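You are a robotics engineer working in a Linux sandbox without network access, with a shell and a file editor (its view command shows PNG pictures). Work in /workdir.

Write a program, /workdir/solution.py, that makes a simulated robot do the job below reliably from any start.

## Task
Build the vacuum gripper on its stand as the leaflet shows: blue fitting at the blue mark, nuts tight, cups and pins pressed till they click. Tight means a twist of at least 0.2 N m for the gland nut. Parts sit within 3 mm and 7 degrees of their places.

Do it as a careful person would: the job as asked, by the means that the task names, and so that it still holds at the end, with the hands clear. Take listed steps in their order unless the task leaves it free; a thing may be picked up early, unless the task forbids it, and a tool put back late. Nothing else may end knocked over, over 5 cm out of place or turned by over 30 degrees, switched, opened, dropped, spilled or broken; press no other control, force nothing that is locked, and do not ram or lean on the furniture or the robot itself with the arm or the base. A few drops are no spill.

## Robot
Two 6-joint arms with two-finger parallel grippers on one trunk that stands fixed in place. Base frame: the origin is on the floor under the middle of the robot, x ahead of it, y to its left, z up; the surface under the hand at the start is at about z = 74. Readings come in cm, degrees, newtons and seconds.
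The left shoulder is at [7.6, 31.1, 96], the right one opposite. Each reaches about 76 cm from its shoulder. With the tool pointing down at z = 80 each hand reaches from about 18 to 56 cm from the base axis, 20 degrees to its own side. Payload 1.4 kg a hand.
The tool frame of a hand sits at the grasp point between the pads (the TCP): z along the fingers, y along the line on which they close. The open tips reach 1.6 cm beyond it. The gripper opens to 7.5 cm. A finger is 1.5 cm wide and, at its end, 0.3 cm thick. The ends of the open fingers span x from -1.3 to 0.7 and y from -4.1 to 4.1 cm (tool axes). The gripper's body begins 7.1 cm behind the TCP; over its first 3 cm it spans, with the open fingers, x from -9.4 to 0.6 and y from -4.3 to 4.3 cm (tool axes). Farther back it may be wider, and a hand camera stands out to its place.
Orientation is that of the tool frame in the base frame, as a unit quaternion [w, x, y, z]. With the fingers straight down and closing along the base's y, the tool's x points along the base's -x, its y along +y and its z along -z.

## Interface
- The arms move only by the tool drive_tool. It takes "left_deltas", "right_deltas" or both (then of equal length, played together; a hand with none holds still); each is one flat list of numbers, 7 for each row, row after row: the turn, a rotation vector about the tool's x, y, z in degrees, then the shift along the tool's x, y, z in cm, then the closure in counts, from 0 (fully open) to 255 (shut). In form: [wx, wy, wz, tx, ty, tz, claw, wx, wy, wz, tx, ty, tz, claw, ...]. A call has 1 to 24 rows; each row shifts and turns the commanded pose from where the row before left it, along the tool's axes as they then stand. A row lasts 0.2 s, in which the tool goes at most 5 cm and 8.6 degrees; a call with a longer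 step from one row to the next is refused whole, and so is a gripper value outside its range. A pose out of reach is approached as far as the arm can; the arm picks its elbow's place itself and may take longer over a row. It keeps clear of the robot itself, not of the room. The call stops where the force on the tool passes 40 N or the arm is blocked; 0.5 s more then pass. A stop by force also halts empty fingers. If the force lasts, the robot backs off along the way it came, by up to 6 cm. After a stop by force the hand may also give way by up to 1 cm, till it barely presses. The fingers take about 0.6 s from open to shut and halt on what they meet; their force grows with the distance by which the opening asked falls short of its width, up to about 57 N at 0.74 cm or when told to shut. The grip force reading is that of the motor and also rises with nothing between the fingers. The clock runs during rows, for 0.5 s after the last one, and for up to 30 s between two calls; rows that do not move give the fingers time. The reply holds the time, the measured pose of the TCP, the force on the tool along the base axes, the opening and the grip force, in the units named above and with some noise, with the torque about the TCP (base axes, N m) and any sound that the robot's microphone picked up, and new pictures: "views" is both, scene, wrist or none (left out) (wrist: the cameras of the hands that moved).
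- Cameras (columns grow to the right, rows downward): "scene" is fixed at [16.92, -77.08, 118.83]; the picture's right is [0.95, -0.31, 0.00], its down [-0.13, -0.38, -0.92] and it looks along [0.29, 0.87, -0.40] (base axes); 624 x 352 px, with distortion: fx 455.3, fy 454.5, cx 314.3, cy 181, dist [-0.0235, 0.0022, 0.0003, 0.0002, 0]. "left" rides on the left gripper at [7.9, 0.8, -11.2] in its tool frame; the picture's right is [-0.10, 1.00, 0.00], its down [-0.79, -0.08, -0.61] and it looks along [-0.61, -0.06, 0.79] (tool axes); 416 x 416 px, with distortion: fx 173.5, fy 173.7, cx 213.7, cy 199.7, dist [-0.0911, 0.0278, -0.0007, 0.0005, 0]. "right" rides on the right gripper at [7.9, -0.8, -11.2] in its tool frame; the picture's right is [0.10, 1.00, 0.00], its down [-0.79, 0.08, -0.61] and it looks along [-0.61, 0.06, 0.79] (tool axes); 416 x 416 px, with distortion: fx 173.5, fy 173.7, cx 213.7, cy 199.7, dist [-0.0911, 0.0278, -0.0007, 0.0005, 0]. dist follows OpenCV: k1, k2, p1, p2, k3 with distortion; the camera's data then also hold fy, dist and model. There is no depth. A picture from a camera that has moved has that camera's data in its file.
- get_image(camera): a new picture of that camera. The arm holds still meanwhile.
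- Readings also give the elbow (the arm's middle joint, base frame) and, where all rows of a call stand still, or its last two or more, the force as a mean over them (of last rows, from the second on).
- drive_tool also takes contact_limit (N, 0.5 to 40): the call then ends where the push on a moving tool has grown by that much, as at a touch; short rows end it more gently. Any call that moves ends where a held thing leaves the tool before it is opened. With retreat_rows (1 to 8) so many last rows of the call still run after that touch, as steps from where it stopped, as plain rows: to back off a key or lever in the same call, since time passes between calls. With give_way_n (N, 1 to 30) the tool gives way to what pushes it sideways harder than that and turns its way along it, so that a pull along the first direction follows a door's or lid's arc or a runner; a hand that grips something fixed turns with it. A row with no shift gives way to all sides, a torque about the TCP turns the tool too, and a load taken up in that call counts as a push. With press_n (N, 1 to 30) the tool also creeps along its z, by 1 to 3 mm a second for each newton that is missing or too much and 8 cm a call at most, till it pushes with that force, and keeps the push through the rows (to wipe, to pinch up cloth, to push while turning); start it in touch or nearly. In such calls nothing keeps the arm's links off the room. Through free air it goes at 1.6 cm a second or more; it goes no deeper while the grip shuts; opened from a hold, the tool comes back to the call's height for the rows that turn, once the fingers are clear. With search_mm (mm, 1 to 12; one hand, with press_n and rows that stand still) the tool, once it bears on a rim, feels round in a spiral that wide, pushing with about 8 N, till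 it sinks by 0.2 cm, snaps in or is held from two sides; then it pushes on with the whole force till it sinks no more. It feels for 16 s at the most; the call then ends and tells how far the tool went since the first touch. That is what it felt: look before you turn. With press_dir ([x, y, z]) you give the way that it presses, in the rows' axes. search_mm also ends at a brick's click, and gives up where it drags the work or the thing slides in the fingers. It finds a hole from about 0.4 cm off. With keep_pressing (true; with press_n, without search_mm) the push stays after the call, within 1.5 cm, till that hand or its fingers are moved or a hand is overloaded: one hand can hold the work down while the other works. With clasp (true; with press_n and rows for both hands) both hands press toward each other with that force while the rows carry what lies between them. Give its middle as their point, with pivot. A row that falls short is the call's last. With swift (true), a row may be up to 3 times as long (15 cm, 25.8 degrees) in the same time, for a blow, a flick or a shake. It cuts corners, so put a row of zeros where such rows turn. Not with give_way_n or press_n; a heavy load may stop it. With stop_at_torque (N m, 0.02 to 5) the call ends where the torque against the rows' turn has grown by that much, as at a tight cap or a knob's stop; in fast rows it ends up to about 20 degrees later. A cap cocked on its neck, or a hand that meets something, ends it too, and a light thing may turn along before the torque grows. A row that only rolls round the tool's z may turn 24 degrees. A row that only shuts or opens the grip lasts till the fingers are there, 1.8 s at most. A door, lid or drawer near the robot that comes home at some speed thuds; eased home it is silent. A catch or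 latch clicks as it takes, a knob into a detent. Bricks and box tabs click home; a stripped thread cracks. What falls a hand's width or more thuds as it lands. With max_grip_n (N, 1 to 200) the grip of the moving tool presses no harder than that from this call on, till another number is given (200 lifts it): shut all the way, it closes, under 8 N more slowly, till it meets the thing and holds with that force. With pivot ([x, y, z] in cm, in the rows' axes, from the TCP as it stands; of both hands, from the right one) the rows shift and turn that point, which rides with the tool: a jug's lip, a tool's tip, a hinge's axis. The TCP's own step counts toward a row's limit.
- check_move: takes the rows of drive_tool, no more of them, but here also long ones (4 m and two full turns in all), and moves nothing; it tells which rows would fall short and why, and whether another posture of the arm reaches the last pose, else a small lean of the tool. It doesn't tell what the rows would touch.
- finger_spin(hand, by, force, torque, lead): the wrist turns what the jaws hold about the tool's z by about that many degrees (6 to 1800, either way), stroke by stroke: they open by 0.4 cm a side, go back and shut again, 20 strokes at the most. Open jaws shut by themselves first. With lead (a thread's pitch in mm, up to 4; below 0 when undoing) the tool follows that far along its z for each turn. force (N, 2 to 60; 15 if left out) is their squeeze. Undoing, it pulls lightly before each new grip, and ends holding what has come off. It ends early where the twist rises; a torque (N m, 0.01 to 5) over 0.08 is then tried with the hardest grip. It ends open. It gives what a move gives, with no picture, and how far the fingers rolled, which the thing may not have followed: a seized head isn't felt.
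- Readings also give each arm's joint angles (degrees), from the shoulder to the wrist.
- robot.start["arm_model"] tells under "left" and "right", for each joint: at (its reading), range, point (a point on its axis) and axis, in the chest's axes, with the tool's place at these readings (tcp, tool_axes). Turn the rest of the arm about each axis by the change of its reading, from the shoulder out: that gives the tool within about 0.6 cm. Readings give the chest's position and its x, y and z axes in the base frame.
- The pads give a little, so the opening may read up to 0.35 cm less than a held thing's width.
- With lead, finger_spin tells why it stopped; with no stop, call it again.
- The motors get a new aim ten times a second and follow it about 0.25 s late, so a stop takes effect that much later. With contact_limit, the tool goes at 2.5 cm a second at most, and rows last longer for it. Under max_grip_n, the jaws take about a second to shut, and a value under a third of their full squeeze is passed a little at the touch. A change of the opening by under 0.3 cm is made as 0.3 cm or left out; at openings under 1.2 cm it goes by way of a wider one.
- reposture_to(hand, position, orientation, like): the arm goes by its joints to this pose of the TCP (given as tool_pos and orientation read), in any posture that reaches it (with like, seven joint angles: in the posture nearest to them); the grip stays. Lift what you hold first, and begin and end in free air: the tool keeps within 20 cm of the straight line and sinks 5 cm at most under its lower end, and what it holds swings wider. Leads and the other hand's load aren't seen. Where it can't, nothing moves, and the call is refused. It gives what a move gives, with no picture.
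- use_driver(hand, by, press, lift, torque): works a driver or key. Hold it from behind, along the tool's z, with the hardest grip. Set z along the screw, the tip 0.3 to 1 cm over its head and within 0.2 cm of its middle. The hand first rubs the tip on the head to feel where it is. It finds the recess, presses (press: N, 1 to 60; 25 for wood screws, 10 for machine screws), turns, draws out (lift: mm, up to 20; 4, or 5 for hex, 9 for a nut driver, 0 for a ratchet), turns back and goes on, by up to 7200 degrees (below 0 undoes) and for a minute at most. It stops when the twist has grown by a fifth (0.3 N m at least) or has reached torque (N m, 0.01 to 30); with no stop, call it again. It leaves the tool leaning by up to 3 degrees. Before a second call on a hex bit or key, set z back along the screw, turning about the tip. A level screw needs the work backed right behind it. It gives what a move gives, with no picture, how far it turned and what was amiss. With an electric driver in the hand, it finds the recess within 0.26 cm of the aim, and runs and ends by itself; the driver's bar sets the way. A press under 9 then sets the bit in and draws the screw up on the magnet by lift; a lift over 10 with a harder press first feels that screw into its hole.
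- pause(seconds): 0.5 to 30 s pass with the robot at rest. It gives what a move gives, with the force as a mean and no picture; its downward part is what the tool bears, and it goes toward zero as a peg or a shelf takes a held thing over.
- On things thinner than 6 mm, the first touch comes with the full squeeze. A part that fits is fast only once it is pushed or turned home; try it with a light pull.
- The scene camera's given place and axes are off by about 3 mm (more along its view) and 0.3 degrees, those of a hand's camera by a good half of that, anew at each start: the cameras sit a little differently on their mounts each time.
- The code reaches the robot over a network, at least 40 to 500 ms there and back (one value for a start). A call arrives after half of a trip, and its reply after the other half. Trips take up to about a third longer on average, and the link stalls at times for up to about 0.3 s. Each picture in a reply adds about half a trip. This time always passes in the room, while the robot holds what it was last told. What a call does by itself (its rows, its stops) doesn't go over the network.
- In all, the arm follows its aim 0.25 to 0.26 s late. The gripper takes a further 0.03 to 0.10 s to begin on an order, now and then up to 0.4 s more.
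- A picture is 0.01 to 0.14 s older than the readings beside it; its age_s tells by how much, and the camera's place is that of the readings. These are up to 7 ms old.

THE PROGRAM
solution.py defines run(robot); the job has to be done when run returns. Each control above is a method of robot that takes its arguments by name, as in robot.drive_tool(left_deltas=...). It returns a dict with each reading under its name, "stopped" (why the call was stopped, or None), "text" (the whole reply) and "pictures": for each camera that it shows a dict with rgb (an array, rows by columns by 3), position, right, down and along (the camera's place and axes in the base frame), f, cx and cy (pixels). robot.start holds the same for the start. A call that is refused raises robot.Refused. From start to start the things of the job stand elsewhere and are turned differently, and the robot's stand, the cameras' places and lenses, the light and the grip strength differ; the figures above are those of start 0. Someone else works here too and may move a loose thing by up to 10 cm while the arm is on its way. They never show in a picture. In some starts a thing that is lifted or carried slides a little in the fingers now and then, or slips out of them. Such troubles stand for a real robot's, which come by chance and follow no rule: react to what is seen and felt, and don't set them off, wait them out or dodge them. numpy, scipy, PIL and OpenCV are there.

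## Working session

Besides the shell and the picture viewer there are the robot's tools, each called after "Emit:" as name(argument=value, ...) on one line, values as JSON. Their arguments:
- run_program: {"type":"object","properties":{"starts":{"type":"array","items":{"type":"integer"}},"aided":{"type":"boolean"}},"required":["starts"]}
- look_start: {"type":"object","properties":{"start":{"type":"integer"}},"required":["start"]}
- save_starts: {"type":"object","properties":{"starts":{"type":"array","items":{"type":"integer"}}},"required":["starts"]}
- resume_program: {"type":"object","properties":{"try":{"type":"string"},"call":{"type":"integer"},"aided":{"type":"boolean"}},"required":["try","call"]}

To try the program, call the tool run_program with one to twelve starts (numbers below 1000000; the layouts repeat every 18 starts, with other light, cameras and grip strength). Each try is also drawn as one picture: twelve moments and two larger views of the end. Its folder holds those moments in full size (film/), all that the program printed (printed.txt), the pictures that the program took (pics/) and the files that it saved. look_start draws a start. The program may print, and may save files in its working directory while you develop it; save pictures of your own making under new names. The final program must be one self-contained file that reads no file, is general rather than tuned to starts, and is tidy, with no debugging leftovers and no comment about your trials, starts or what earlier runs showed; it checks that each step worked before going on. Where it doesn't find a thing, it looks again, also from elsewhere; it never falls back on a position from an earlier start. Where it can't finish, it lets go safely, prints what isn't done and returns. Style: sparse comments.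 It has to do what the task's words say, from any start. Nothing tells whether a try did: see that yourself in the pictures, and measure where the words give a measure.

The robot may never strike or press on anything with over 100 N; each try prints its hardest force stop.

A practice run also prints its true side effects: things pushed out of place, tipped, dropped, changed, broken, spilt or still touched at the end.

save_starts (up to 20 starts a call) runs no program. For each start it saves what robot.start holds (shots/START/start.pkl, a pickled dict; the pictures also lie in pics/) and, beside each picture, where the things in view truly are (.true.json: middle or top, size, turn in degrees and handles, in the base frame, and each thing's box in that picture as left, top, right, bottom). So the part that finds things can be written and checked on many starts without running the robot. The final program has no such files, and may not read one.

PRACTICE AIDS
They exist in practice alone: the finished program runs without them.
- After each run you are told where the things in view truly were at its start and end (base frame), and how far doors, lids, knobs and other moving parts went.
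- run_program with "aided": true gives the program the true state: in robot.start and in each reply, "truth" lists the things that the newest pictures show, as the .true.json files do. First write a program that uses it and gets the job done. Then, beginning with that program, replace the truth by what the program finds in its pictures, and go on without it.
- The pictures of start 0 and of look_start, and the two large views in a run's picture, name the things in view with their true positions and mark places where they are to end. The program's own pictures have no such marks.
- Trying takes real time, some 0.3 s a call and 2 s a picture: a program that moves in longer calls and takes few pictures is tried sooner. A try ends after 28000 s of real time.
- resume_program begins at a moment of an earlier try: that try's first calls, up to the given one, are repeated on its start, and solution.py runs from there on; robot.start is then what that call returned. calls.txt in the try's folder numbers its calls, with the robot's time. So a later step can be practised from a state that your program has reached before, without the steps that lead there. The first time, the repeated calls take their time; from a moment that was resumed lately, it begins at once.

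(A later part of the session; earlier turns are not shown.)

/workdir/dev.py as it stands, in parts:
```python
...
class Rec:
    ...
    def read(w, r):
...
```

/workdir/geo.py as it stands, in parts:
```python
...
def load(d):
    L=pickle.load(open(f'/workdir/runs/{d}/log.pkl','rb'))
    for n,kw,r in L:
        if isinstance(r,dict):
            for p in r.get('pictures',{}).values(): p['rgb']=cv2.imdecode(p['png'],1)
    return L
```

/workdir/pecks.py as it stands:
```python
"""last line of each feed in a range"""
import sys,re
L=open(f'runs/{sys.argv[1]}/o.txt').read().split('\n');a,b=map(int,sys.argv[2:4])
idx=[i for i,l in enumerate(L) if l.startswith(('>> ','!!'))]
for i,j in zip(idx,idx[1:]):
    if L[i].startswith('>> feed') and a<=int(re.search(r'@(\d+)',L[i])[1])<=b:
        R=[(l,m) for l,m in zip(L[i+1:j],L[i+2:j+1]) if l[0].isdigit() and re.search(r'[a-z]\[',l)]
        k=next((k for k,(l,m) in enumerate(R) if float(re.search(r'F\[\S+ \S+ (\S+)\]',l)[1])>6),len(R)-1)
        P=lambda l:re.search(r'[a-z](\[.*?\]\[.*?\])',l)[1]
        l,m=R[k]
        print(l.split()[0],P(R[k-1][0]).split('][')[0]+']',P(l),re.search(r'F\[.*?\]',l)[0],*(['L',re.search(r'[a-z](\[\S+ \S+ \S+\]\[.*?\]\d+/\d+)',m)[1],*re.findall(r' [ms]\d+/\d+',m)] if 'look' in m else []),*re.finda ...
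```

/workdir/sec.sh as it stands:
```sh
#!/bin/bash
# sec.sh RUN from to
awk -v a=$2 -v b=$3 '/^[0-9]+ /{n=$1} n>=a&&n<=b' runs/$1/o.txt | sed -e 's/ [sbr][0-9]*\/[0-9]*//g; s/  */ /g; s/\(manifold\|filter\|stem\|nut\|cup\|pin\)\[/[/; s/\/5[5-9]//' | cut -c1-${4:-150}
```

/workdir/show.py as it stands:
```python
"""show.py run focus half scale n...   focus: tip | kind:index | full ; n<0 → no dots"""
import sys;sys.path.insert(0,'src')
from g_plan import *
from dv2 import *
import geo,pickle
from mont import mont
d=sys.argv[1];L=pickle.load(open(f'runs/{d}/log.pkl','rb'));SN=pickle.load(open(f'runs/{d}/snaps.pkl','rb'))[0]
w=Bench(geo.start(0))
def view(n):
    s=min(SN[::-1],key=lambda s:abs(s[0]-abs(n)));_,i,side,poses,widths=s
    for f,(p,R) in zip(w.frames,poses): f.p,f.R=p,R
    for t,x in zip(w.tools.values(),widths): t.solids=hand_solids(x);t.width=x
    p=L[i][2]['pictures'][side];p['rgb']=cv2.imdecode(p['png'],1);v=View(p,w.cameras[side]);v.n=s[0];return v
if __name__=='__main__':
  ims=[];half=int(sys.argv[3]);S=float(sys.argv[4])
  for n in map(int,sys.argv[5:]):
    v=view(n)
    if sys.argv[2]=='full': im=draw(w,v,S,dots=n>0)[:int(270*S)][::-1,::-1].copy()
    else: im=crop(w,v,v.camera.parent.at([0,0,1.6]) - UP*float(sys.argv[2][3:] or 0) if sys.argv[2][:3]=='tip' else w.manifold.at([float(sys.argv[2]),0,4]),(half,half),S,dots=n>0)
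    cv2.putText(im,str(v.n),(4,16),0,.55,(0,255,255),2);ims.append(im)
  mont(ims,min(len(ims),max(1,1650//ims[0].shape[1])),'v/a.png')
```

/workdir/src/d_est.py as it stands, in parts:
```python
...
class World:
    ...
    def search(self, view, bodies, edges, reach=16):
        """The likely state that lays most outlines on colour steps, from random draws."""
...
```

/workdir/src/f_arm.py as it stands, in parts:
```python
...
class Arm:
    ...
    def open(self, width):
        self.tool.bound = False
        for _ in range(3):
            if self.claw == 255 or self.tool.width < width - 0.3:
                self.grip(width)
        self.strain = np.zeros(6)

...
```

```bash
cd /workdir && export OMP_NUM_THREADS=1; ./sec.sh 023_start58 498 535 | grep -v '^>>' | sed 's/ m[0-9]*\/[0-9]*//; s/ T-\?0\.[0-9]*//; s/y-\?[0-9]* t/ t/';  python show.py 023_start58 tip 50 4 501 503 506 512 515 517 524 528
```

```text
498 l 5r [46.05 -13.11 77.77] F[1 -1 2] w3.21/0 ~[.6 -.6 -.1] t0
 look [.28 .17 .07] [9.24 .01 2.47][-.4 -2.4]0/0
499 l 3r [45.99 -13.26 77.26] F[-0 1 3] w3.21/0 ~[.6 -.6 -.1] t0
500 l 3r [46.01 -13.28 76.85] F[-0 0 4] w3.21/0 ~[.6 -.6 -.1] t0
501 l 2r max_gri=15 [46.12 -13.37 76.88] F[-1 2 2] w1.29/12 ~[.6 -.6 -.1] t0
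502 l 5r [21.76 4.08 1.16][.9 -.1] F[2 -1 -4] w1.29/12 ~[.5 -.6 .2] t3
 look [.04 .00 .01] [21.80 4.19 1.32][.8 -.3]66/23
503 l 17r [-8.99 -.62 9.36][-.5 -.2] F[4 -2 -1] w1.29/12 ~[.5 -.5 -.0] t3
 look [-.03 .06 -.06] [-9.04 -.77 9.34][-.8 -.3]84/23
504 l 3r [-9.31 -.05 8.45][-.6 -.2] F[-6 1 0] w1.43/18 ~[.5 -.4 -.0] t3
505 l 3r [-9.29 .14 8.08][-.5 -.5] F[-0 -1 2] w1.47/17 ~[.5 -.5 -.1] t2
 look [-.02 .02 -.04] [-9.31 .12 8.04][-.5 -.6]95/24
506 l 3r [-9.30 .13 7.73][-.5 -.6] F[-0 0 3] w1.47/17 ~[.5 -.4 -.0] t2
507 l 7r [-9.25 .15 7.22][-.6 -.7] F[-0 -0 4] w1.45/17 ~[.5 -.5 .0] t7
508 l 7r [-9.10 .54 6.97][-.8 -1.5] F[-0 -0 7] w1.45/16 ~[.4 -.8 .1] t17
 look [.01 .08 -.05] [-9.19 .56 6.92][-.8 -1.5]38/19
510 l 2r [-9.14 .63 6.99][-.7 -1.5] F[-7 3 2] w1.45/17 ~[.4 -.8 .0] t19
511 l 4r [-9.06 .67 8.66][-.8 -1.4] F[2 0 -4] w1.45/17 ~[.3 -.8 .1] t19
 look [-.01 .12 -.07] [-9.19 .65 8.59][-.8 -1.1]49/24
512 l 2r [-9.29 .06 8.61][-.9 -1.1] F[7 -1 -1] w1.45/16 ~[.5 -.8 .1] t19
513 l 3r [-9.27 .08 7.97][-1.2 -1.4] F[0 1 3] w1.45/17 ~[.5 -.7 .1] t19
 look [-.03 -.05 -.03] [-9.21 .04 7.93][-1.4 -1.3]47/24
514 l 3r [-9.21 .06 7.68][-1.4 -1.3] F[0 0 3] w1.45/17 ~[.5 -.8 .1] t18
515 l 7r [-9.18 .12 7.30][-1.4 -1.6] F[-1 0 6] w1.45/16 ~[.4 -.8 .0] t18
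516 l 7r [-9.08 .72 7.07][-1.4 -2.7] F[1 1 3] w1.47/17 ~[.3 -.8 .2] t22
517 l 2r [-9.02 .84 7.20][-1.4 -2.9] F[-2 2 2] w1.45/17 ~[.4 -.9 .1] t22
518 l 3r [-9.05 .73 8.55][-1.3 -2.7] F[2 0 -6] w1.45/17 ~[.3 -.9 .1] t23
 look [.02 .08 -.04] [-9.13 .74 8.51][-1.4 -2.5]57/24
519 l 2r [-9.08 .08 8.59][-.2 -.1] F[-5 4 -0] w1.45/17 ~[.4 -1.0 .1] t25
520 l 3r [-9.21 -.11 7.98][.0 .3] F[1 0 4] w1.45/17 ~[.4 -.9 .1] t26
 look [-.03 -.04 -.03] [-9.17 -.15 7.95][-.2 .6]60/24
521 l 3r [-9.13 -.05 7.65][-.2 .8] F[-2 1 2] w1.45/18 ~[.4 -.8 .2] t26
522 l 3r [-9.10 .04 7.58][-.3 .5] F[-1 0 4] w1.45/17 ~[.4 -.8 .1] t25
523 l 7r [-9.12 .22 7.25][-.4 .2] F[-2 -1 7] w1.45/17 ~[.4 -.9 .1] t26
 look [-.03 -.05 -.05] [-9.07 .19 7.20][-.5 .4]66/24
525 l 7r [-8.94 .80 7.10][-.9 -1.2] F[-1 1 7] w1.45/17 ~[.4 -1.1 .2] t38
 look [.02 .01 -.02] [-8.96 .82 7.09][-1.0 -1.3]39/20
527 l 2r [-8.94 .93 7.19][-1.0 -1.4] F[-4 1 -1] w1.45/17 ~[.4 -1.1 .2] t38
528 l 3r [-8.86 1.06 8.86][-1.0 -1.4] F[0 0 -4] w1.45/17 ~[.3 -1.1 .2] t38
 look [.01 .03 -.04] [-8.90 1.07 8.82][-1.1 -1.5]27/24
529 l 3r [-9.34 -.04 8.42][-1.0 -1.3] F[5 -1 -1] w1.45/17 ~[.3 -1.1 .3] t38
530 l 3r [-9.37 -.06 7.98][-.9 -1.8] F[-0 1 3] w1.45/17 ~[.4 -1.1 .3] t37
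 look [.00 .01 -.01] [-9.37 -.06 7.97][-1.1 -1.7]44/24
531 l 3r [-9.29 .03 7.67][-.7 -.8] F[-0 1 3] w1.45/17 ~[.4 -1.0 .1] t39
532 l 7r [-9.32 .03 7.28][-.5 -.9] F[-0 1 2] w1.45/17 ~[.4 -.9 .0] t38
533 l 7r [-9.26 .15 6.84][-.5 -1.1] F[-2 0 6] w1.45/17 ~[.4 -1.0 .1] t41
 look [-.04 .02 -.06] [-9.30 -.06 6.85][-.7 -1.7]71/25
535 l 2r [-9.34 -.09 6.79][-.5 -1.6] F[-1 1 6] w1.41/51 ~[.4 -.8 .0] t42
```

View /workdir/v/a.png

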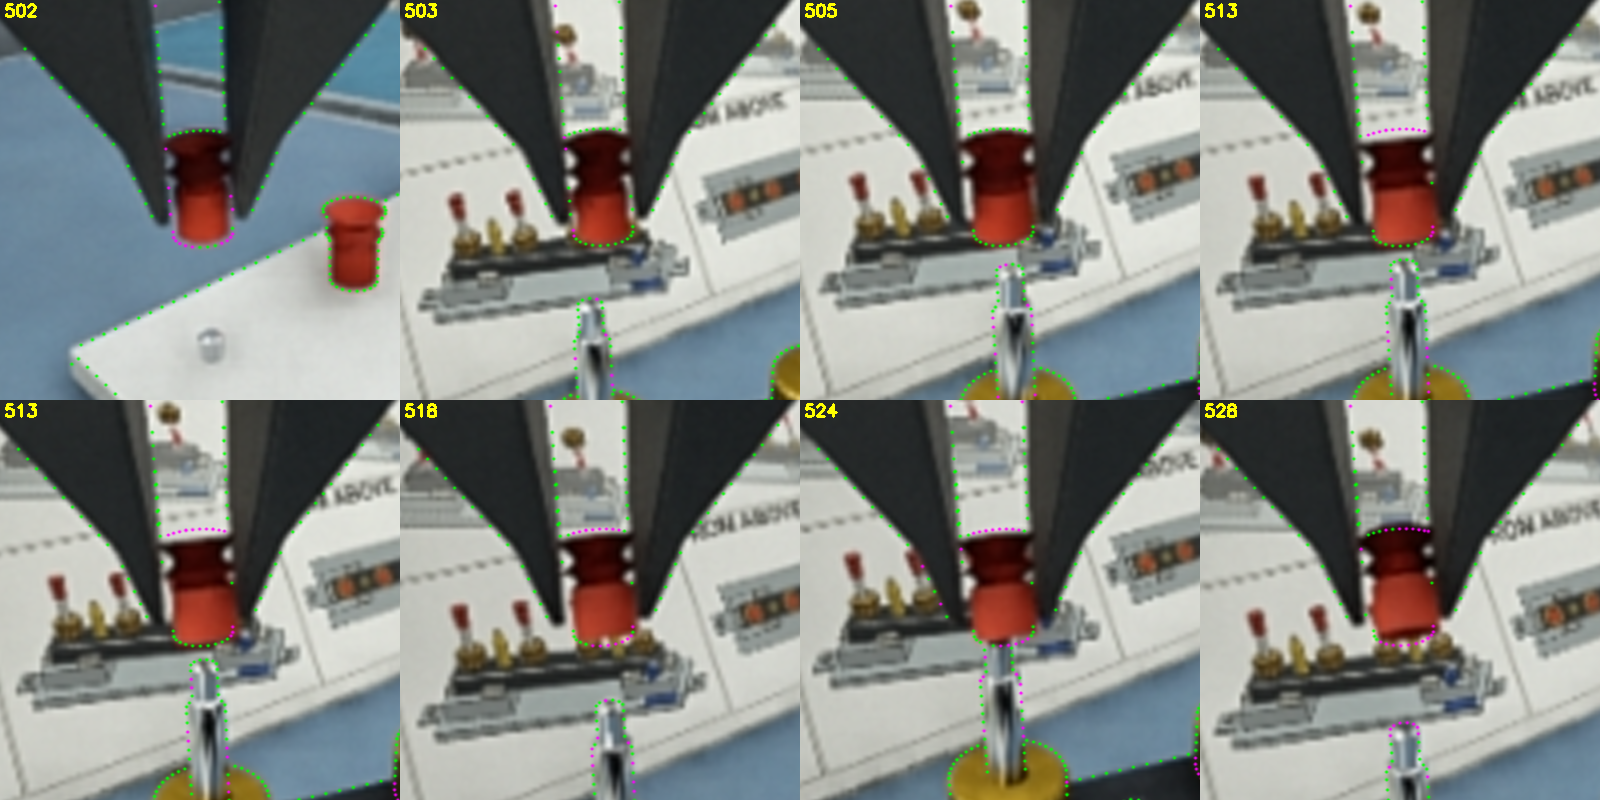

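```bash
cd /workdir && export OMP_NUM_THREADS=1; cat > cupw.py <<'E'
import glob,re,sys
for d in sorted(glob.glob('runs/'+sys.argv[1])):
    T=open(d+'/o.txt').read();out=[]
    for sec in T.split('>> fit ')[1:]:
        if not sec.startswith('cup') or '>> feed' not in sec: continue
        L=[l for l in sec.split('\n') if l[:1].isdigit() and 'cup[' in l]
        W=[re.search(r' w(\S+)',l)[1] for l in L];t=[(re.findall(r' t(\d+)',l)+['?'])[0] for l in L]
        out.append('%s,%s t%s>%s f%d'%(W[0],W[min(4,len(W)-1)],t[min(3,len(t)-1)],t[-1],sec.count('>> feed')))
    print(d[-2:],' | '.join(out[:5]))
E
python cupw.py '016*'; python cupw.py '023*'; grep -h 'max_gri\|w1\.[0-5]' runs/019_start40/o.txt | cut -c1-110 | tail -24
```

```text
39 1.39/55,1.39/55 t4>3 f1 | 1.35/55,1.39/55 t3>2 f1 | 1.34/55,1.39/54 t2>1 f2 | 1.00/55,1.24/54 t83>105 f14
40 1.38/51,1.43/52 t0>3 f8 | 1.36/52,1.39/52 t1>1 f1 | 1.12/51,1.41/52 t84>88 f14
41 1.38/59,1.40/59 t2>2 f4 | 1.35/58,1.38/58 t1>1 f1 | 1.35/59,1.38/59 t?>? f1 | 1.04/58,1.27/59 t84>139 f14
42 1.39/55,1.41/55 t3>2 f2 | 1.39/55,1.39/54 t4>2 f2 | 1.37/54,1.40/55 t0>0 f1 | 1.34/55,1.39/54 t1>1 f1
44 1.40/53,1.40/54 t5>4 f1 | 1.36/54,1.40/53 t2>1 f2 | 1.40/54,1.40/53 t5>4 f2 | 1.40/53,1.40/54 t4>4 f1
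45 
47 1.38/54,1.41/54 t1>1 f1 | 1.31/55,1.38/54 t1>1 f1 | 1.02/54,1.25/54 t?>? f14 | 0.96/53,1.18/54 t?>? f14
48 1.31/52,1.40/52 t1>3 f4 | 1.30/52,1.38/52 t2>2 f2 | 1.13/52,1.33/52 t?>? f14
49 1.35/56,1.38/57 t1>1 f3 | 1.33/57,1.38/57 t0>1 f1 | 1.26/57,1.38/56 t1>1 f1 | 1.12/57,1.12/57 t?>? f14
51 1.33/55,1.39/54 t2>2 f1 | 1.36/54,1.39/55 t1>0 f1 | 1.11/54,1.37/55 t1>0 f2 | 1.41/55,1.41/55 t0>2 f2
52 1.35/55,1.39/55 t1>1 f2 | 1.37/55,1.40/55 t1>2 f2 | 1.13/55,1.40/54 t1>1 f2 | 1.39/55,1.40/55 t1>2 f2
53 1.12/51,1.39/50 t1>1 f1 | 1.25/51,1.39/51 t1>1 f2 | 1.02/51,1.25/51 t85>91 f14
55 1.27/13,1.45/19 t1>5 f1 | 1.29/13,1.45/18 t4>6 f1 | 1.24/13,1.43/18 t2>3 f1 | 1.27/13,1.43/18 t?>? f1
56 1.25/12,1.44/17 t4>4 f1 | 1.28/14,1.44/19 t1>7 f1 | 1.34/9,1.44/16 t1>166 f14 | 1.25/13,1.44/19 t?>? f1 | 1.28/14,1.44/19 t1>1 f1
57 1.26/12,1.46/19 t4>51 f14 | 1.26/13,1.46/16 t3>67 f8 | 1.26/13,1.46/17 t0>160 f14 | 1.29/12,1.46/18 t?>? f9
58 1.29/12,1.47/17 t2>154 f14 | 1.27/12,1.45/17 t1>155 f14 | 1.29/12,1.47/17 t1>90 f14 | 1.29/12,1.45/17 t3>173 f5
60 1.30/10,1.43/19 t1>113 f14 | 1.28/12,1.45/19 t1>26 f14 | 1.28/12,1.45/19 t1>127 f14 | 1.28/13,1.45/17 t2>38 f11
61 1.27/13,1.45/18 t1>150 f14 | 1.24/13,1.45/18 t4>10 f1 | 1.27/13,1.45/17 t1>1 f1 | 1.27/14,1.45/19 t1>2 f1
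62 1.26/12,1.44/16 t1>7 f14 | 1.29/12,1.48/18 t2>95 f14 | 1.29/12,1.44/18 t2>92 f14 | 1.29/13,1.44/18 t4>3 f9
63 1.27/12,1.44/17 t1>3 f1 | 1.27/13,1.44/19 t1>159 f14 | 1.25/12,1.44/18 t2>3 f1 | 1.25/13,1.44/19 t?>? f2 | 1.25/13,1.44/19 t1>1 f1
65 1.25/12,1.44/17 t2>10 f1 | 1.27/12,1.46/18 t3>5 f1 | 1.29/11,1.46/18 t5>4 f2 | 1.30/10,1.44/18 t1>3 f1
67 1.30/10,1.44/18 t2>141 f14 | 1.27/13,1.46/17 t1>93 f14 | 1.25/13,1.44/18 t2>10 f1 | 1.27/13,1.44/17 t2>1 f1 | 1.27/13,1.44/17 t2>2 f1
69 1.28/10,1.47/16 t0>2 f1 | 1.28/12,1.44/19 t2>130 f14 | 1.28/12,1.44/19 t5>146 f14 | 1.28/12,1.47/16 t1>131 f14
71 1.29/11,1.44/15 t0>13 f1 | 1.29/11,1.44/16 t0>6 f1 | 1.29/12,1.44/16 t1>2 f1 | 1.29/12,1.44/16 t0>3 f1
```

```bash
cd /workdir && export OMP_NUM_THREADS=1; cat > s.sh <<'E'
#!/bin/bash
./sec.sh $1 $2 $3 | grep -v '^>>' | sed 's/ m[0-9]*\/[0-9]*//; s/ T-\?0\.[0-9]*//; s/y-\?[0-9]* t/ t/; s/^ look/ L/; s/ [0-9]*r / /'
E
chmod +x s.sh; ./s.sh 023_start60 76 100; ./s.sh 023_start61 47 62;  python show.py 023_start60 tip 40 5 77 81 83 85; cp v/a.png v/b.png; python show.py 023_start61 tip 40 5 47 51 53 55; python -c "
import cv2,numpy as np
cv2.imwrite('v/a.png',np.vstack([cv2.imread('v/b.png'),cv2.imread('v/a.png')]))"
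```

```text
76 l [26.13 41.93 98.18] F[4 2 2] w1.98/0 
77 1r [25.80 -41.90 98.10] F[2 -1 1] w2.60/0 
78 24r [49.03 .92 91.04] F[-8 -6 -2] w2.60/0 
79 12r [34.10 24.15 82.31] F[0 1 4] w2.60/0 
 L [-.22 .04 -.05] [3.08 .00 .70][.0 -.0]0/0
80 5r [33.15 24.30 78.95] F[-0 -1 3] w2.60/0 
 L [.22 -.15 -.03] [3.08 .00 .70][-.0 .0]0/0
81 3r [33.13 24.37 78.41] F[-1 -4 3] w2.60/0 
82 3r [33.08 24.38 78.05] F[0 0 3] w2.60/0 
83 2r [33.17 24.64 77.97] F[3 6 4] w0.79 
84 5r [-27.20 -18.19 2.23][-.7 .1] F[1 0 -4] w0.79/54 ~[-.1 .5 -.1] t2
 L [.02 -.04 -.08] [-27.20 -18.14 2.25][-.8 -.1]68/15
85 18r [8.93 -.06 5.49][-.3 .6] F[6 3 -1] w0.79/54 ~[.1 .7 .1] t1
 L [.11 -.01 .13] [8.94 .06 5.70][-.2 .3]77/16
86 4r [9.25 .02 4.76][-.5 .1] F[1 1 4] w0.79/54 ~[-.1 .5 -.2] t2
87 3r [9.22 .10 3.76][-.4 -.0] F[-1 1 3] w0.79 ~[-.1 .5 -.2] t2
 L [-.06 .14 -.02] [9.08 .04 3.76][-.5 -.1]84/16
88 3r [9.16 .02 3.34][-.6 -.1] F[-0 1 4] w0.79 ~[.0 .6 -.1] t2
89 7r [9.03 .25 3.20][-.2 -.9] F[-2 -0 6] w0.79 ~[.1 .5 -.2] t2
 L [-.02 -.03 -.05] [9.06 .23 3.16][-.3 -.6]67/15
91 7r [8.90 .64 3.22][.2 -1.8] F[-6 -3 10] w0.79 ~[.1 .4 -.2] t2
 L [-.12 -.05 -.07] [8.96 .51 3.15][.1 -1.5]82/13
93 2r [8.96 .42 3.08][-.0 -1.3] F[-0 -0 -0] w0.79 ~[.0 .7 -.1] t2
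94 3r [9.05 .50 4.67][.1 -1.4] F[1 1 -4] w0.79 ~[-.1 .5 -.2] t2
 L [.07 .12 .03] [8.92 .58 4.70][.2 -1.6]80/15
95 2r [9.23 -.13 4.19][.0 -1.3] F[6 4 -3] w0.79 ~[.1 .5 -.1] t2
96 3r [9.12 .10 3.95][.3 -1.9] F[-7 -2 0] w0.79 ~[.1 .5 -.1] t3
 L [.02 -.04 .04] [9.17 .12 3.99][.3 -2.0]84/15
97 3r [9.25 .34 3.67][.4 -1.5] F[-2 -0 2] w0.79 ~[.0 .5 -.3] t2
98 3r [9.30 .06 3.34][.3 -1.0] F[0 0 4] w0.79 ~[-.0 .5 -.2] t2
99 7r [9.02 .42 3.21][.7 -1.9] F[-2 -0 6] w0.79 ~[.2 .5 -.2] t2
 L [-.02 -.12 -.05] [9.15 .39 3.15][.6 -1.6]72/13
47 15r [22.23 32.79 81.48] F[-5 -12 1] w2.60/0 ~[.0 .1 .0] t0
 L [-.14 .13 -.07] [-.01 .06 2.59][-.1 -.0 -.0]0/0
48 4r [21.04 32.78 78.93] F[-2 -9 4] w2.60/0 ~[.0 .0 .0] t0
 L [.24 -.06 .01] [-.01 .06 2.59][-.1 -.0 -.0]0/0
49 3r [21.18 32.91 78.21] F[-3 -8 2] w2.60/0 ~[.0 .0 .0] t0
50 3r [21.15 32.88 77.86] F[1 0 2] w2.60/0 ~[.0 .0 .0] t0
51 2r [21.04 33.18 77.86] F[-1 -3 3] w0.78 ~[.0 .0 .0] t0
52 5r [-30.99 -21.14 2.13][-1.1 .1] F[3 8 -4] w0.78 ~[-.2 .0 -.1] t0
 L [-.00 -.04 -.10] [-30.96 -21.13 2.09][-1.3 -.1]61/19
53 16r [-9.03 -.45 5.23][-1.1 .6] F[-1 -3 -1] w0.78 ~[-.1 .2 .1] t1
 L [.00 .04 .09] [-9.06 -.46 5.40][-1.1 .6]83/19
54 3r [-9.50 .07 4.81][-.9 .5] F[-4 -3 2] w0.78 ~[-.2 .2 -.1] t1
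55 3r [-9.24 .15 3.69][-.9 .4] F[-1 1 3] w0.78 ~[-.1 .2 -.1] t1
 L [-.03 .00 -.02] [-9.25 .12 3.69][-1.0 .3]82/19
56 3r [-9.25 .09 3.45][-1.0 .3] F[-2 -3 3] w0.78 ~[-.1 .3 -.0] t1
57 7r [-9.30 .15 3.07][-.9 .2] F[-2 -1 2] w0.78 ~[-.2 .2 -.0] t1
58 7r [-9.67 .51 3.08][-.1 -.9] F[-2 -2 5] w0.78 ~[-.1 .2 -.1] t2
59 2r [-9.81 .64 3.26][.1 -1.0] F[-2 -2 1] w0.78 ~[-.1 .2 -.0] t2
60 3r [-9.74 .60 4.34][-.2 -.9] F[-0 2 -4] w0.78 ~[-.2 .2 -.1] t2
 L [-.06 -.01 -.02] [-9.74 .54 4.32][-.3 -.8]84/19
61 2r [-9.14 .03 4.20][-.6 -.5] F[5 6 -3] w0.78 ~[-.2 .3 .0] t2
62 3r [-9.34 .16 4.17][.1 -1.1] F[-0 -1 3] w0.78 ~[-.2 .3 -.0] t2
 L [.04 -.02 .03] [-9.32 .19 4.20][.1 -1.2]85/19
```

View /workdir/v/a.png

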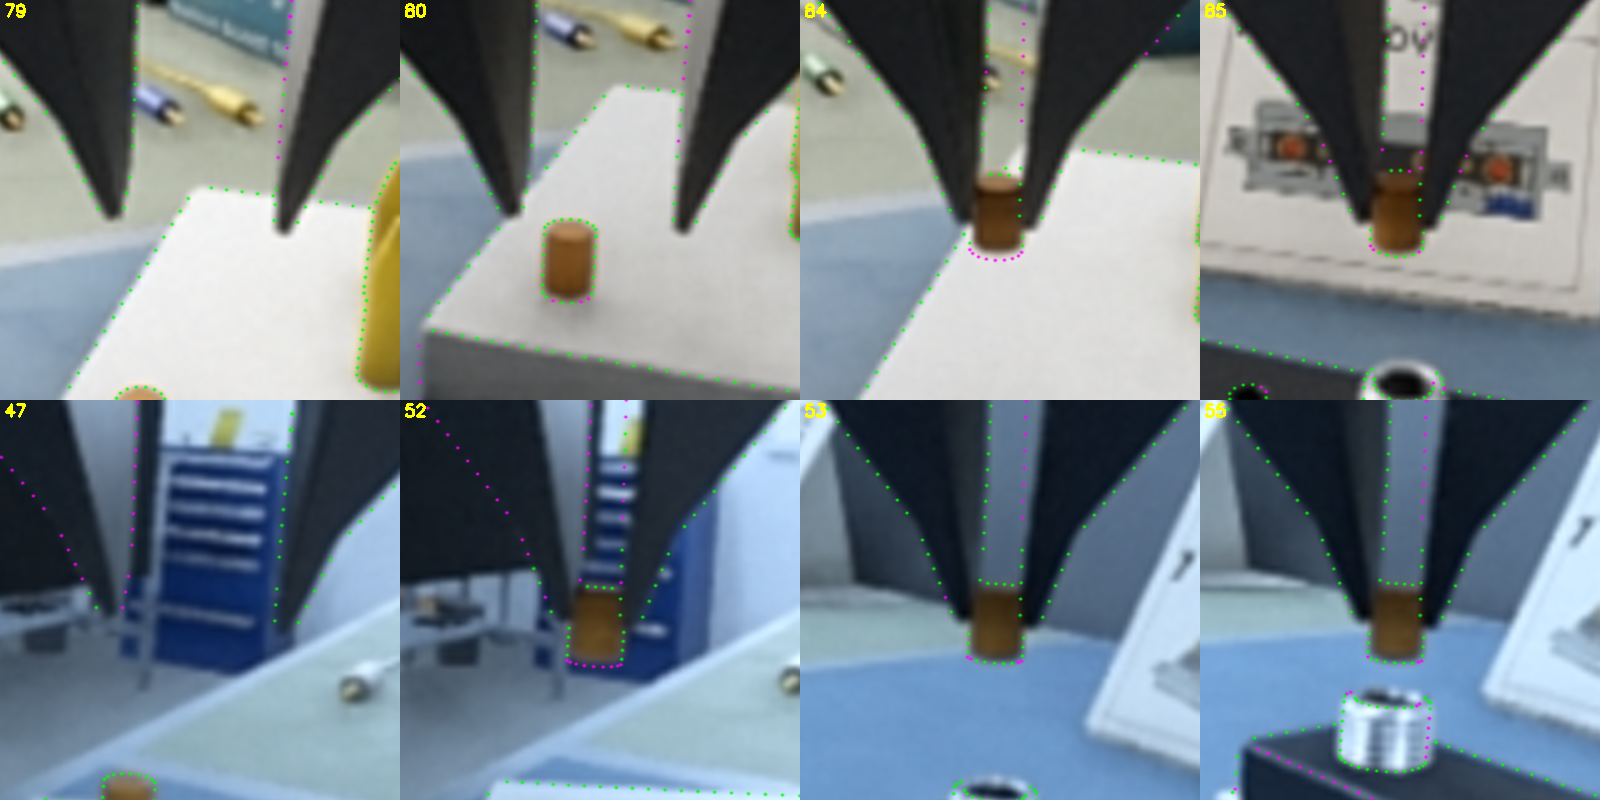

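```bash
cd /workdir && export OMP_NUM_THREADS=1; cat > tilts.py <<'E'
import glob,re,sys,pickle,numpy as np
from collections import defaultdict
R=defaultdict(list)
for pat in sys.argv[1:]:
  for d in sorted(glob.glob('runs/'+pat)):
    T=open(d+'/o.txt').read();SN=pickle.load(open(d+'/snaps.pkl','rb'))[0]
    for sec in T.split('>> fit ')[1:]:
        kind,x=sec.split()[:2];x=float(x)
        sec=sec.split('>> put_aside')[0].split('>> let_go')[0]
        F=re.findall(r'>> feed (\w+) .*@(\d+)',sec)
        if not F or (kind=='cup' and (d[5:8]=='023' or re.search(r'cup\[.* t(8\d|9\d)\n',sec))): continue
        n=int(F[0][1]);s=min(SN,key=lambda s:abs(s[0]-n-2));p,M=s[3][0 if F[0][0]=='left' else 1]
        tilt=np.degrees(np.arctan2(M[2,0],-M[2,2]));bar=s[3][7][1]
        across=bar.T@M[:,1];along=np.cross(across,[0,0,1])
        last=sec.split('>> feed')[-1].split('>> press')[0]
        V=[np.array(v.split(),float) for v in re.findall(kind+r'\[(.*?)\].* F',last)]
        off=V[-1]-[x,0,0]
        R[kind,int(round(tilt/10))*10].append((len(F),off@along,off@across,'does not go' in sec))
for k in sorted(R):
    A=np.array(R[k]);ok=A[A[:,3]==0]
    print(k,'n',len(A),'feeds',*['%d:%d'%(v,c) for v,c in zip(*np.unique(A[:,0],return_counts=True))],'| along %.2f±%.2f across %.2f±%.2f'%(ok[:,1].mean(),ok[:,1].std(),ok[:,2].mean(),ok[:,2].std()) if len(ok) else '')
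E
python tilts.py '016*' '023*'; python pecks.py 023_start60 84 204 | head -20 | cut -c1-300
```

```text
('cup', -40) n 2 feeds 2:2 | along 0.32±0.02 across -0.11±0.06
('cup', -30) n 18 feeds 1:6 2:7 3:1 4:2 8:1 14:1 | along 0.25±0.06 across -0.01±0.07
('cup', -20) n 14 feeds 1:9 2:4 14:1 | along 0.17±0.10 across 0.00±0.06
('filter', -50) n 3 feeds 1:1 3:1 14:1 | along 0.07±0.03 across 0.02±0.05
('filter', -40) n 7 feeds 1:5 3:1 14:1 | along 0.11±0.04 across 0.01±0.04
('filter', -30) n 24 feeds 1:21 2:2 8:1 | along 0.10±0.08 across -0.01±0.06
('filter', -20) n 44 feeds 1:40 2:1 3:1 5:1 11:1 | along 0.08±0.07 across 0.04±0.06
('filter', -10) n 13 feeds 1:12 7:1 | along 0.05±0.08 across 0.00±0.06
('filter', 0) n 5 feeds 1:5 | along 0.04±0.04 across -0.02±0.02
('nut', -40) n 2 feeds 1:2 | along -0.00±0.02 across -0.10±0.05
('nut', -30) n 18 feeds 1:18 | along 0.01±0.06 across -0.04±0.07
('nut', -20) n 51 feeds 1:48 2:3 | along 0.00±0.05 across -0.03±0.05
('nut', -10) n 18 feeds 1:18 | along -0.00±0.06 across -0.05±0.05
('nut', 0) n 1 feeds 1:1 | along -0.04±0.00 across 0.01±0.00
('pin', -40) n 4 feeds 1:4 | along 0.11±0.02 across -0.01±0.04
('pin', -30) n 10 feeds 1:8 2:2 | along 0.10±0.04 across -0.02±0.03
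('pin', -20) n 20 feeds 1:15 2:4 3:1 | along 0.10±0.03 across -0.02±0.03
('pin', -10) n 2 feeds 1:2 | along 0.03±0.01 across 0.00±0.03
('stem', -40) n 2 feeds 1:1 2:1 | along 0.09±0.01 across -0.04±0.00
('stem', -30) n 22 feeds 1:21 2:1 | along 0.07±0.06 across 0.01±0.05
('stem', -20) n 55 feeds 1:53 2:1 14:1 | along 0.04±0.04 across 0.03±0.05
('stem', -10) n 15 feeds 1:15 | along 0.07±0.05 across 0.02±0.04
91 [9.03 .25 3.20] [8.90 .64 3.22][.2 -1.8] F[-6 -3 10] L [8.96 .51 3.15][.1 -1.5]82/13  s91/116  m72/156  t2
101 [9.02 .42 3.21] [8.94 .88 3.33][1.2 -3.0] F[-3 -2 15] L [9.05 .62 3.15][1.0 -2.4]76/11  s91/116  m70/150  t3
109 [9.21 -.06 3.27] [9.16 .08 3.12][.5 -.5] F[-3 -1 9] L [9.22 -.04 3.05][.3 -.1]74/5  s92/115  m69/136  t1
118 [9.09 .38 3.16] [8.93 .77 3.17][.9 -2.7] F[-3 -2 10] L [8.99 .69 3.14][.7 -2.5]82/11  s92/117  m71/150  t3
126 [9.03 .38 3.16] [8.92 .71 3.19][1.0 -1.5] F[-4 0 9] L [8.95 .66 3.14][.9 -1.4]87/11  s92/116  m70/157  t2
134 [9.16 .25 3.31] [9.08 .50 3.17][.8 -1.8] F[-1 -0 7] L [9.12 .45 3.13][.7 -1.6]79/13  s92/115  m72/149  t2
145 [9.11 .41 3.14] [8.97 .73 3.14][.8 -1.7] F[-6 -3 9] L [8.99 .70 3.14][.7 -1.6]82/11  s92/115  m71/152  t2
153 [9.07 .31 3.10] [8.98 .59 3.17][1.3 -3.2] F[-1 -0 10] L [9.00 .52 3.12][1.2 -3.0]81/12  s91/116  m62/147  t3
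161 [9.10 .34 3.18] [8.90 .76 3.17][1.0 -1.9] F[-4 -2 10] L [8.97 .70 3.13][.9 -1.8]84/11  s91/115  m71/154  t2
169 [9.24 .05 3.09] [9.15 .23 3.17][.4 -.9] F[-4 -2 12] L [9.21 .08 3.08][.2 -.5]59/11  s93/114  m68/148  t1
177 [9.13 .40 3.11] [8.99 .71 3.12][.6 -2.5] F[-4 -2 8] L [9.00 .70 3.13][.6 -2.4]77/11  s92/116  m68/152  t3
185 [9.08 .42 3.10] [8.87 .81 3.15][1.0 -1.9] F[-2 -1 10] L [8.94 .80 3.13][.9 -1.8]83/9  s92/115  m71/150  t2
193 [9.09 .38 3.11] [8.96 .68 3.15][1.0 -1.4] F[-3 -1 10] L [8.99 .69 3.12][.9 -1.4]78/12  s92/115  m69/156  t2
201 [9.17 .29 3.09] [8.94 .83 3.16][1.4 -3.0] F[-1 -1 11] L [9.00 .75 3.12][1.3 -2.8]76/12  s91/115  m64/148  t3
```

```bash
cd /workdir && export OMP_NUM_THREADS=1; cat > errs.py <<'E'
import glob,re,sys,pickle,numpy as np
from collections import defaultdict
np.set_printoptions(precision=2,suppress=True)
H={'filter':1.2,'stem':5.3,'nut':1.4,'cup':2,'pin':5}
R=defaultdict(list)
for pat in sys.argv[1:]:
  for d in sorted(glob.glob('runs/'+pat)):
    T=open(d+'/o.txt').read();SN=pickle.load(open(d+'/snaps.pkl','rb'))[0];L=pickle.load(open(d+'/log.pkl','rb'))
    ports={}
    for t in [t for l in L[-200:] for t in l[2].get('truth') or [] if t['name'].endswith('manifold')]: ports.setdefault(0,[]).append(t['centre'])
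    mc=np.mean(ports[0],0)+[.85,0,-1.5]
    for sec in T.split('>> fit ')[1:]:
        kind,x=sec.split()[:2];x=float(x)
        sec=sec.split('>> put_aside')[0].split('>> let_go')[0]
        F=re.findall(r'>> feed (\w+) .*@(\d+)',sec)
        if not F: continue
        n=int(F[0][1]);s=min(SN,key=lambda s:abs(s[0]-n-2));p,M=s[3][0 if F[0][0]=='left' else 1]
        tilt=np.degrees(np.arctan2(-M[2,0],-M[2,2]));bp,bR=s[3][7]
        pp,pR=min(s[3][8:],key=lambda q:np.linalg.norm(q[0]+q[1][:,2]*H[kind]/2-p-M[:,2]))
        c=pp+pR[:,2]*H[kind]/2
        Tr=[t for t in L[s[1]][2].get('truth') or [] if t['name'].endswith(kind) and np.linalg.norm(t['centre']-c)<1.6 and t['tilt']<10]
        if not Tr: continue
        e=bR.T@(c-bp)-np.array([[0,-1,0],[1,0,0],[0,0,1]])@(Tr[0]['centre']-mc)
        across=bR.T@M[:,1];along=np.cross(across,[0,0,1])
        R[kind,int(round(tilt/10))*10].append((e@along,e@across,e[2]))
        if len(F)>2 and not(kind=='cup' and d[5:8]=='023'): print(d[5:],kind,x,'tilt %d'%tilt,len(F),np.array(R[kind,int(round(tilt/10))*10][-1]))
for k in sorted(R):
    A=np.array(R[k]);print(k,len(A),A.mean(0),A.std(0))
E
python errs.py '016*' '023*'
```

```text
016_start40 filter -3.08 tilt 5 7 [ 0.04 -0.03  0.08]
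016_start40 cup -9.23 tilt 34 8 [-0.06 -0.02  0.06]
016_start41 cup -9.23 tilt 29 4 [-0.07  0.14 -0.02]
016_start42 filter 9.23 tilt 35 3 [-0.05 -0.06  0.09]
016_start47 filter -9.23 tilt 15 5 [0.05 0.04 0.01]
016_start47 filter -3.08 tilt 20 3 [-0.02  0.04  0.04]
016_start48 cup -9.23 tilt 30 4 [-0.11  0.11  0.05]
016_start49 cup -9.23 tilt 29 3 [-0.04  0.11  0.08]
016_start51 filter -9.23 tilt 15 11 [ 0.   -0.09 -0.01]
016_start52 filter 9.23 tilt 25 8 [ 0.05  0.02 -0.02]
023_start60 filter 9.23 tilt 35 14 [-0.25  0.04  0.18]
023_start61 filter -9.23 tilt 50 14 [-0.34  0.11  0.09]
023_start67 filter -9.23 tilt 49 3 [-0.07 -0.05  0.06]
('cup', 10) 3 [-0.01 -0.02  0.02] [0.01 0.02 0.05]
('cup', 20) 29 [-0.05  0.01  0.01] [0.05 0.05 0.04]
('cup', 30) 32 [-0.01  0.03  0.02] [0.16 0.1  0.05]
('cup', 40) 12 [ 0.13 -0.06  0.04] [0.21 0.15 0.05]
('filter', 0) 5 [ 0.   -0.04 -0.03] [0.07 0.03 0.03]
('filter', 10) 11 [ 0.03 -0.02  0.01] [0.07 0.04 0.07]
('filter', 20) 37 [ 0.07 -0.02  0.02] [0.07 0.05 0.05]
('filter', 30) 24 [ 0.07 -0.03  0.05] [0.08 0.04 0.04]
('filter', 40) 7 [-0.01 -0.06  0.09] [0.11 0.05 0.04]
('filter', 50) 3 [-0.1  -0.01  0.08] [0.18 0.08 0.01]
('nut', 0) 1 [-0.09  0.    0.02] [0. 0. 0.]
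('nut', 10) 18 [-0.07  0.01  0.01] [0.12 0.05 0.03]
('nut', 20) 48 [-0.06  0.01  0.04] [0.08 0.07 0.04]
('nut', 30) 17 [-0.07  0.02  0.07] [0.08 0.07 0.06]
('nut', 40) 2 [-0.12  0.02  0.06] [0.05 0.05 0.01]
('pin', 10) 2 [-0.   -0.04 -0.04] [0.02 0.01 0.03]
('pin', 20) 9 [0.02 0.01 0.01] [0.04 0.04 0.03]
('pin', 30) 4 [-0.06 -0.02 -0.01] [0.02 0.02 0.03]
('pin', 40) 3 [ 0.06 -0.03  0.02] [0.05 0.04 0.03]
('stem', 10) 15 [ 0.04 -0.04 -0.01] [0.08 0.04 0.04]
('stem', 20) 47 [ 0.01 -0.02  0.02] [0.07 0.05 0.04]
('stem', 30) 22 [ 0.02 -0.05  0.05] [0.06 0.04 0.05]
('stem', 40) 2 [-0.13 -0.09  0.09] [0.08 0.06 0.02]
```

```bash
cd /workdir && export OMP_NUM_THREADS=1; cat > cupf.py <<'E'
import glob,re,sys,pickle,numpy as np
K=sys.argv[1]
for pat in sys.argv[2:]:
  for d in sorted(glob.glob('runs/'+pat)):
    T=open(d+'/o.txt').read();SN=pickle.load(open(d+'/snaps.pkl','rb'))[0]
    for sec in T.split('>> fit ')[1:]:
        kind,x=sec.split()[:2];x=float(x)
        sec=sec.split('>> put_aside')[0].split('>> let_go')[0]
        F=re.findall(r'>> feed (\w+) .*@(\d+)',sec)
        if kind!=K or len(F) in (0,1,14): continue
        n=int(F[0][1]);s=min(SN,key=lambda s:abs(s[0]-n-2));p,M=s[3][0 if F[0][0]=='left' else 1]
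        tilt=np.degrees(np.arctan2(-M[2,0],-M[2,2]));bar=s[3][7][1]
        across=bar.T@M[:,1];along=np.cross(across,[0,0,1])
        for i,f in enumerate(sec.split('>> feed')[1:4]):
            V=[np.r_[np.array(v.split(),float)-[x,0,0],float(z)] for v,z in re.findall(kind+r'\[(.*?)\].* F\[\S+ \S+ (\S+)\]',f)]
            V=[v for v in V if v[2]<{'cup':7.75,'filter':3.55}[K]][:5]
            print(d[-2:],'t%d'%tilt,*['(%d,%d,%.2f)%d'%(100*v[:3]@along,100*v[:3]@across,v[2],v[3]) for v in V],'OK' if i==len(F)-1 else '')
E
python cupf.py cup '016*' | head -34
```

```text
39 t20 (-6,-5,7.44)1 (12,-10,7.20)3 (15,-8,6.99)10 (23,-9,7.12)2 
39 t20 (-1,-11,7.73)3 (-5,0,7.26)3 (5,-1,6.99)8 (13,-1,6.82)12 (6,2,6.36)11 OK
40 t34 (1,7,7.71)3 (14,4,7.28)4 (52,-2,7.19)10 (42,0,7.18)1 
40 t34 (0,2,7.69)2 (5,0,7.22)3 (27,-3,7.10)10 (20,-6,7.08)1 
40 t34 (-3,3,7.63)2 (13,0,7.25)3 (34,-6,7.10)12 (23,0,7.03)2 
41 t29 (3,-14,7.72)2 (12,-15,7.20)4 (27,-3,7.11)9 (25,-8,7.18)0 
41 t29 (-11,-8,7.60)3 (1,-20,7.27)4 (22,-13,7.06)6 (24,-3,6.90)9 (24,-10,7.05)0 
41 t29 (-23,-13,7.55)-1 (-28,-33,7.27)2 (-10,-22,7.39)-1 (25,-16,7.29)8 (34,-14,7.16)12 
42 t35 (19,-21,7.62)2 (14,-17,7.58)1 (0,-14,7.29)1 (13,-10,7.20)3 (48,-9,7.05)9 
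42 t35 (-9,-12,7.47)3 (17,-3,7.16)3 (25,-5,6.89)8 (29,-4,6.91)10 (22,3,6.34)8 OK
42 t25 (1,-27,7.51)2 (-3,-23,7.48)0 (25,-19,7.26)5 (55,-18,7.11)5 (66,-20,7.24)2 
42 t25 (-7,4,7.69)-2 (0,8,7.57)1 (-14,-7,7.20)0 (26,-9,7.59)-2 (19,-13,7.50)1 OK
44 t29 (-7,-15,7.44)2 (6,-12,7.24)4 (28,-11,7.06)10 (22,-15,7.08)-1 
44 t29 (1,-11,7.34)2 (23,-7,7.09)6 (23,-10,6.76)7 (28,0,6.85)12 (23,-7,6.35)9 OK
44 t25 (0,-5,7.44)2 (18,-12,7.17)4 (44,-3,7.00)9 (41,-6,7.08)-3 
44 t25 (-6,-7,7.25)2 (23,2,7.03)6 (25,9,6.74)11 (12,6,6.40)8 (13,8,6.40)1 OK
48 t30 (0,-21,7.49)2 (5,-15,7.50)-1 (11,-3,7.21)2 (35,6,7.24)7 (43,3,7.19)11 
48 t30 (-35,-9,7.53)0 (-26,-6,7.20)0 (3,3,7.47)-1 (3,3,7.07)3 (24,4,7.12)9 
48 t30 (5,0,7.67)2 (2,-4,7.52)2 (17,0,7.25)5 (23,0,6.95)9 (15,0,6.85)0 
48 t25 (8,-12,7.55)2 (26,-5,7.17)3 (43,-9,7.22)12 (53,-14,7.18)0 
48 t25 (-5,-3,7.60)2 (5,-6,7.11)1 (22,-1,6.99)7 (18,3,6.52)7 (28,-1,6.50)13 OK
49 t29 (9,-6,7.65)3 (14,-4,7.12)6 (19,-1,6.97)10 (13,0,6.93)-1 
49 t29 (5,-7,7.68)1 (-10,-9,7.46)1 (18,2,7.17)5 (17,8,7.03)6 (21,3,6.92)10 
49 t29 (-15,6,7.47)2 (-4,-1,7.21)1 (19,3,7.01)8 (24,0,6.82)10 (12,10,6.43)9 OK
51 t30 (-2,2,7.58)2 (10,-8,7.17)3 (38,-11,7.02)8 (42,-22,7.12)-1 
51 t30 (-2,-10,7.67)3 (-4,-12,7.16)3 (34,-6,7.00)6 (40,-8,6.79)10 (34,-9,6.31)9 OK
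51 t34 (0,-17,7.63)2 (12,-15,7.21)3 (47,-8,7.24)9 (39,-15,7.18)-1 
51 t34 (-4,-3,7.64)3 (10,-6,7.19)3 (19,-10,6.88)8 (33,-10,6.79)10 (64,-11,6.83)14 OK
52 t20 (2,-1,7.59)2 (5,1,7.18)6 (12,4,7.04)9 (14,6,7.12)1 
52 t20 (14,0,7.62)0 (-8,4,7.42)-1 (-6,4,7.05)4 (6,1,6.90)7 (6,0,6.51)8 OK
52 t24 (6,-10,7.53)4 (22,-9,7.66)0 (-6,-1,7.28)-1 (10,-5,7.08)6 (17,-2,6.93)9 
52 t24 (4,3,7.65)1 (5,-1,7.25)4 (10,0,7.07)7 (14,-2,6.88)11 (11,-9,6.41)9 OK
52 t35 (7,-15,7.68)0 (3,-21,7.32)4 (27,-23,7.14)5 (34,-20,6.94)10 (29,-25,6.90)1 
52 t35 (1,-13,7.63)4 (12,-22,7.20)4 (32,-16,7.05)8 (34,-17,6.82)10 (30,-12,6.37)8 OK
```

```bash
cd /workdir && export OMP_NUM_THREADS=1; for s in 55 56 58; do grep -h '^!! found' runs/023_start$s/o.txt | head -6; done; ./s.sh 023_start55 155 160; cat > multi.sh <<'E'
#!/bin/bash
# multi.sh "RUN focus half scale n.." ...
i=0; for a in "$@"; do python show.py $a; cp v/a.png v/m$i.png; i=$((i+1)); done
python -c "
import cv2,numpy as np
I=[cv2.imread('v/m%d.png'%k) for k in range($i)];W=max(m.shape[1] for m in I)
cv2.imwrite('v/a.png',np.vstack([np.pad(m,((0,0),(0,W-m.shape[1]),(0,0))) for m in I]))"
E
chmod +x multi.sh; ./multi.sh "023_start56 tip3 60 2.7 60 65 66 73 97" "023_start55 tip3 60 2.7 134 156 157 667 672"
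```

```text
!! found filter [32.2 36.9 76.3] [.06 -1.00 -.00] @138 ~[.3 .0 .0]y-175 t90
!! found filter [28.8 14.2 74.6] [-.00 .00 1.00] @181 ~[.3 .0 .0]y129 t180
!! found pin [30.2 10.8 74.6] [.85 .53 -.00] @671 
!! found pin [28.3 13.9 74.6] [-.99 .15 .00] @719 
!! found pin [28.6 13.8 74.6] [-.87 .49 .00] @745 
!! found pin [28.3 14.0 74.6] [-.86 -.52 -.00] @770 
!! found filter [22.4 22.5 76.4] [-.00 .00 1.00] @64 ~[-.3 -.7 .0]y-98 t0
!! found filter [21.9 18.5 76.4] [-.00 -.00 1.00] @70 ~[-.4 -.7 .0]y-98 t0
!! found filter [22.4 22.5 76.4] [-.00 -.00 1.00] @77 ~[-.3 -.7 .0]y-98 t0
!! found filter [21.9 18.5 76.4] [-.00 -.00 1.00] @101 ~[-.4 -.7 .0]y-98 t0
!! found filter [21.9 18.5 76.4] [-.00 .00 1.00] @107 ~[-.4 -.7 .0]y-98 t0
!! found cup [28.2 1.6 75.0] [.00 .00 -1.00] @829 ~[-.3 -.8 .0]y73 t180
!! found nut [41.9 -26.9 75.5] [.00 -.00 1.00] @414 ~[.5 -.6 .0]y-96 t0
!! found cup [28.0 13.5 75.0] [-.00 -.00 -1.00] @777 ~[.4 -.5 .0]y105 t180
!! found cup [48.2 23.3 74.7] [-.79 -.61 .09] @1012 ~[.9 -.3 -.0]y36 t83
!! found cup [28.9 12.5 74.7] [-.83 -.55 .09] @1229 ~[1.0 -.3 -.0]y-58 t85
155 l [31.74 36.34 81.79] F[-1 0 3] w2.60/0 ~[.2 .1 -.1] t0
 L [.05 .00 .05] [3.08 .00 .70][.0 .0]0/0
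156 l [32.21 36.97 79.69] F[-0 -2 14] w2.58/0 ~[.2 .1 -.1] t0
 L [-.01 .06 .09] [3.08 -.00 .70][.0 .0]0/0
157 l [32.28 37.48 79.53] F[-2 -0 29] w2.58/0 ~[.2 .1 -.1] t0
158 l [32.83 37.71 80.07] F[-3 -4 13] w2.58/0 stopped in row 3 (left hand): the force on the tool passed its limit at 49 N (the readings are
159 l [32.80 37.80 80.16] F[-2 -3 13] w2.58/0 {'stops so far': '1, the hardest at 49 N'} ~[.2 .1 -.1] t0
!! take Setback something is in the way of the arm @159
160 l [32.59 37.89 84.91] F[0 -1 -2] w2.60/0 {'stops so far': '1, the hardest at 49 N'} ~[.2 .1 -.1] t0
```

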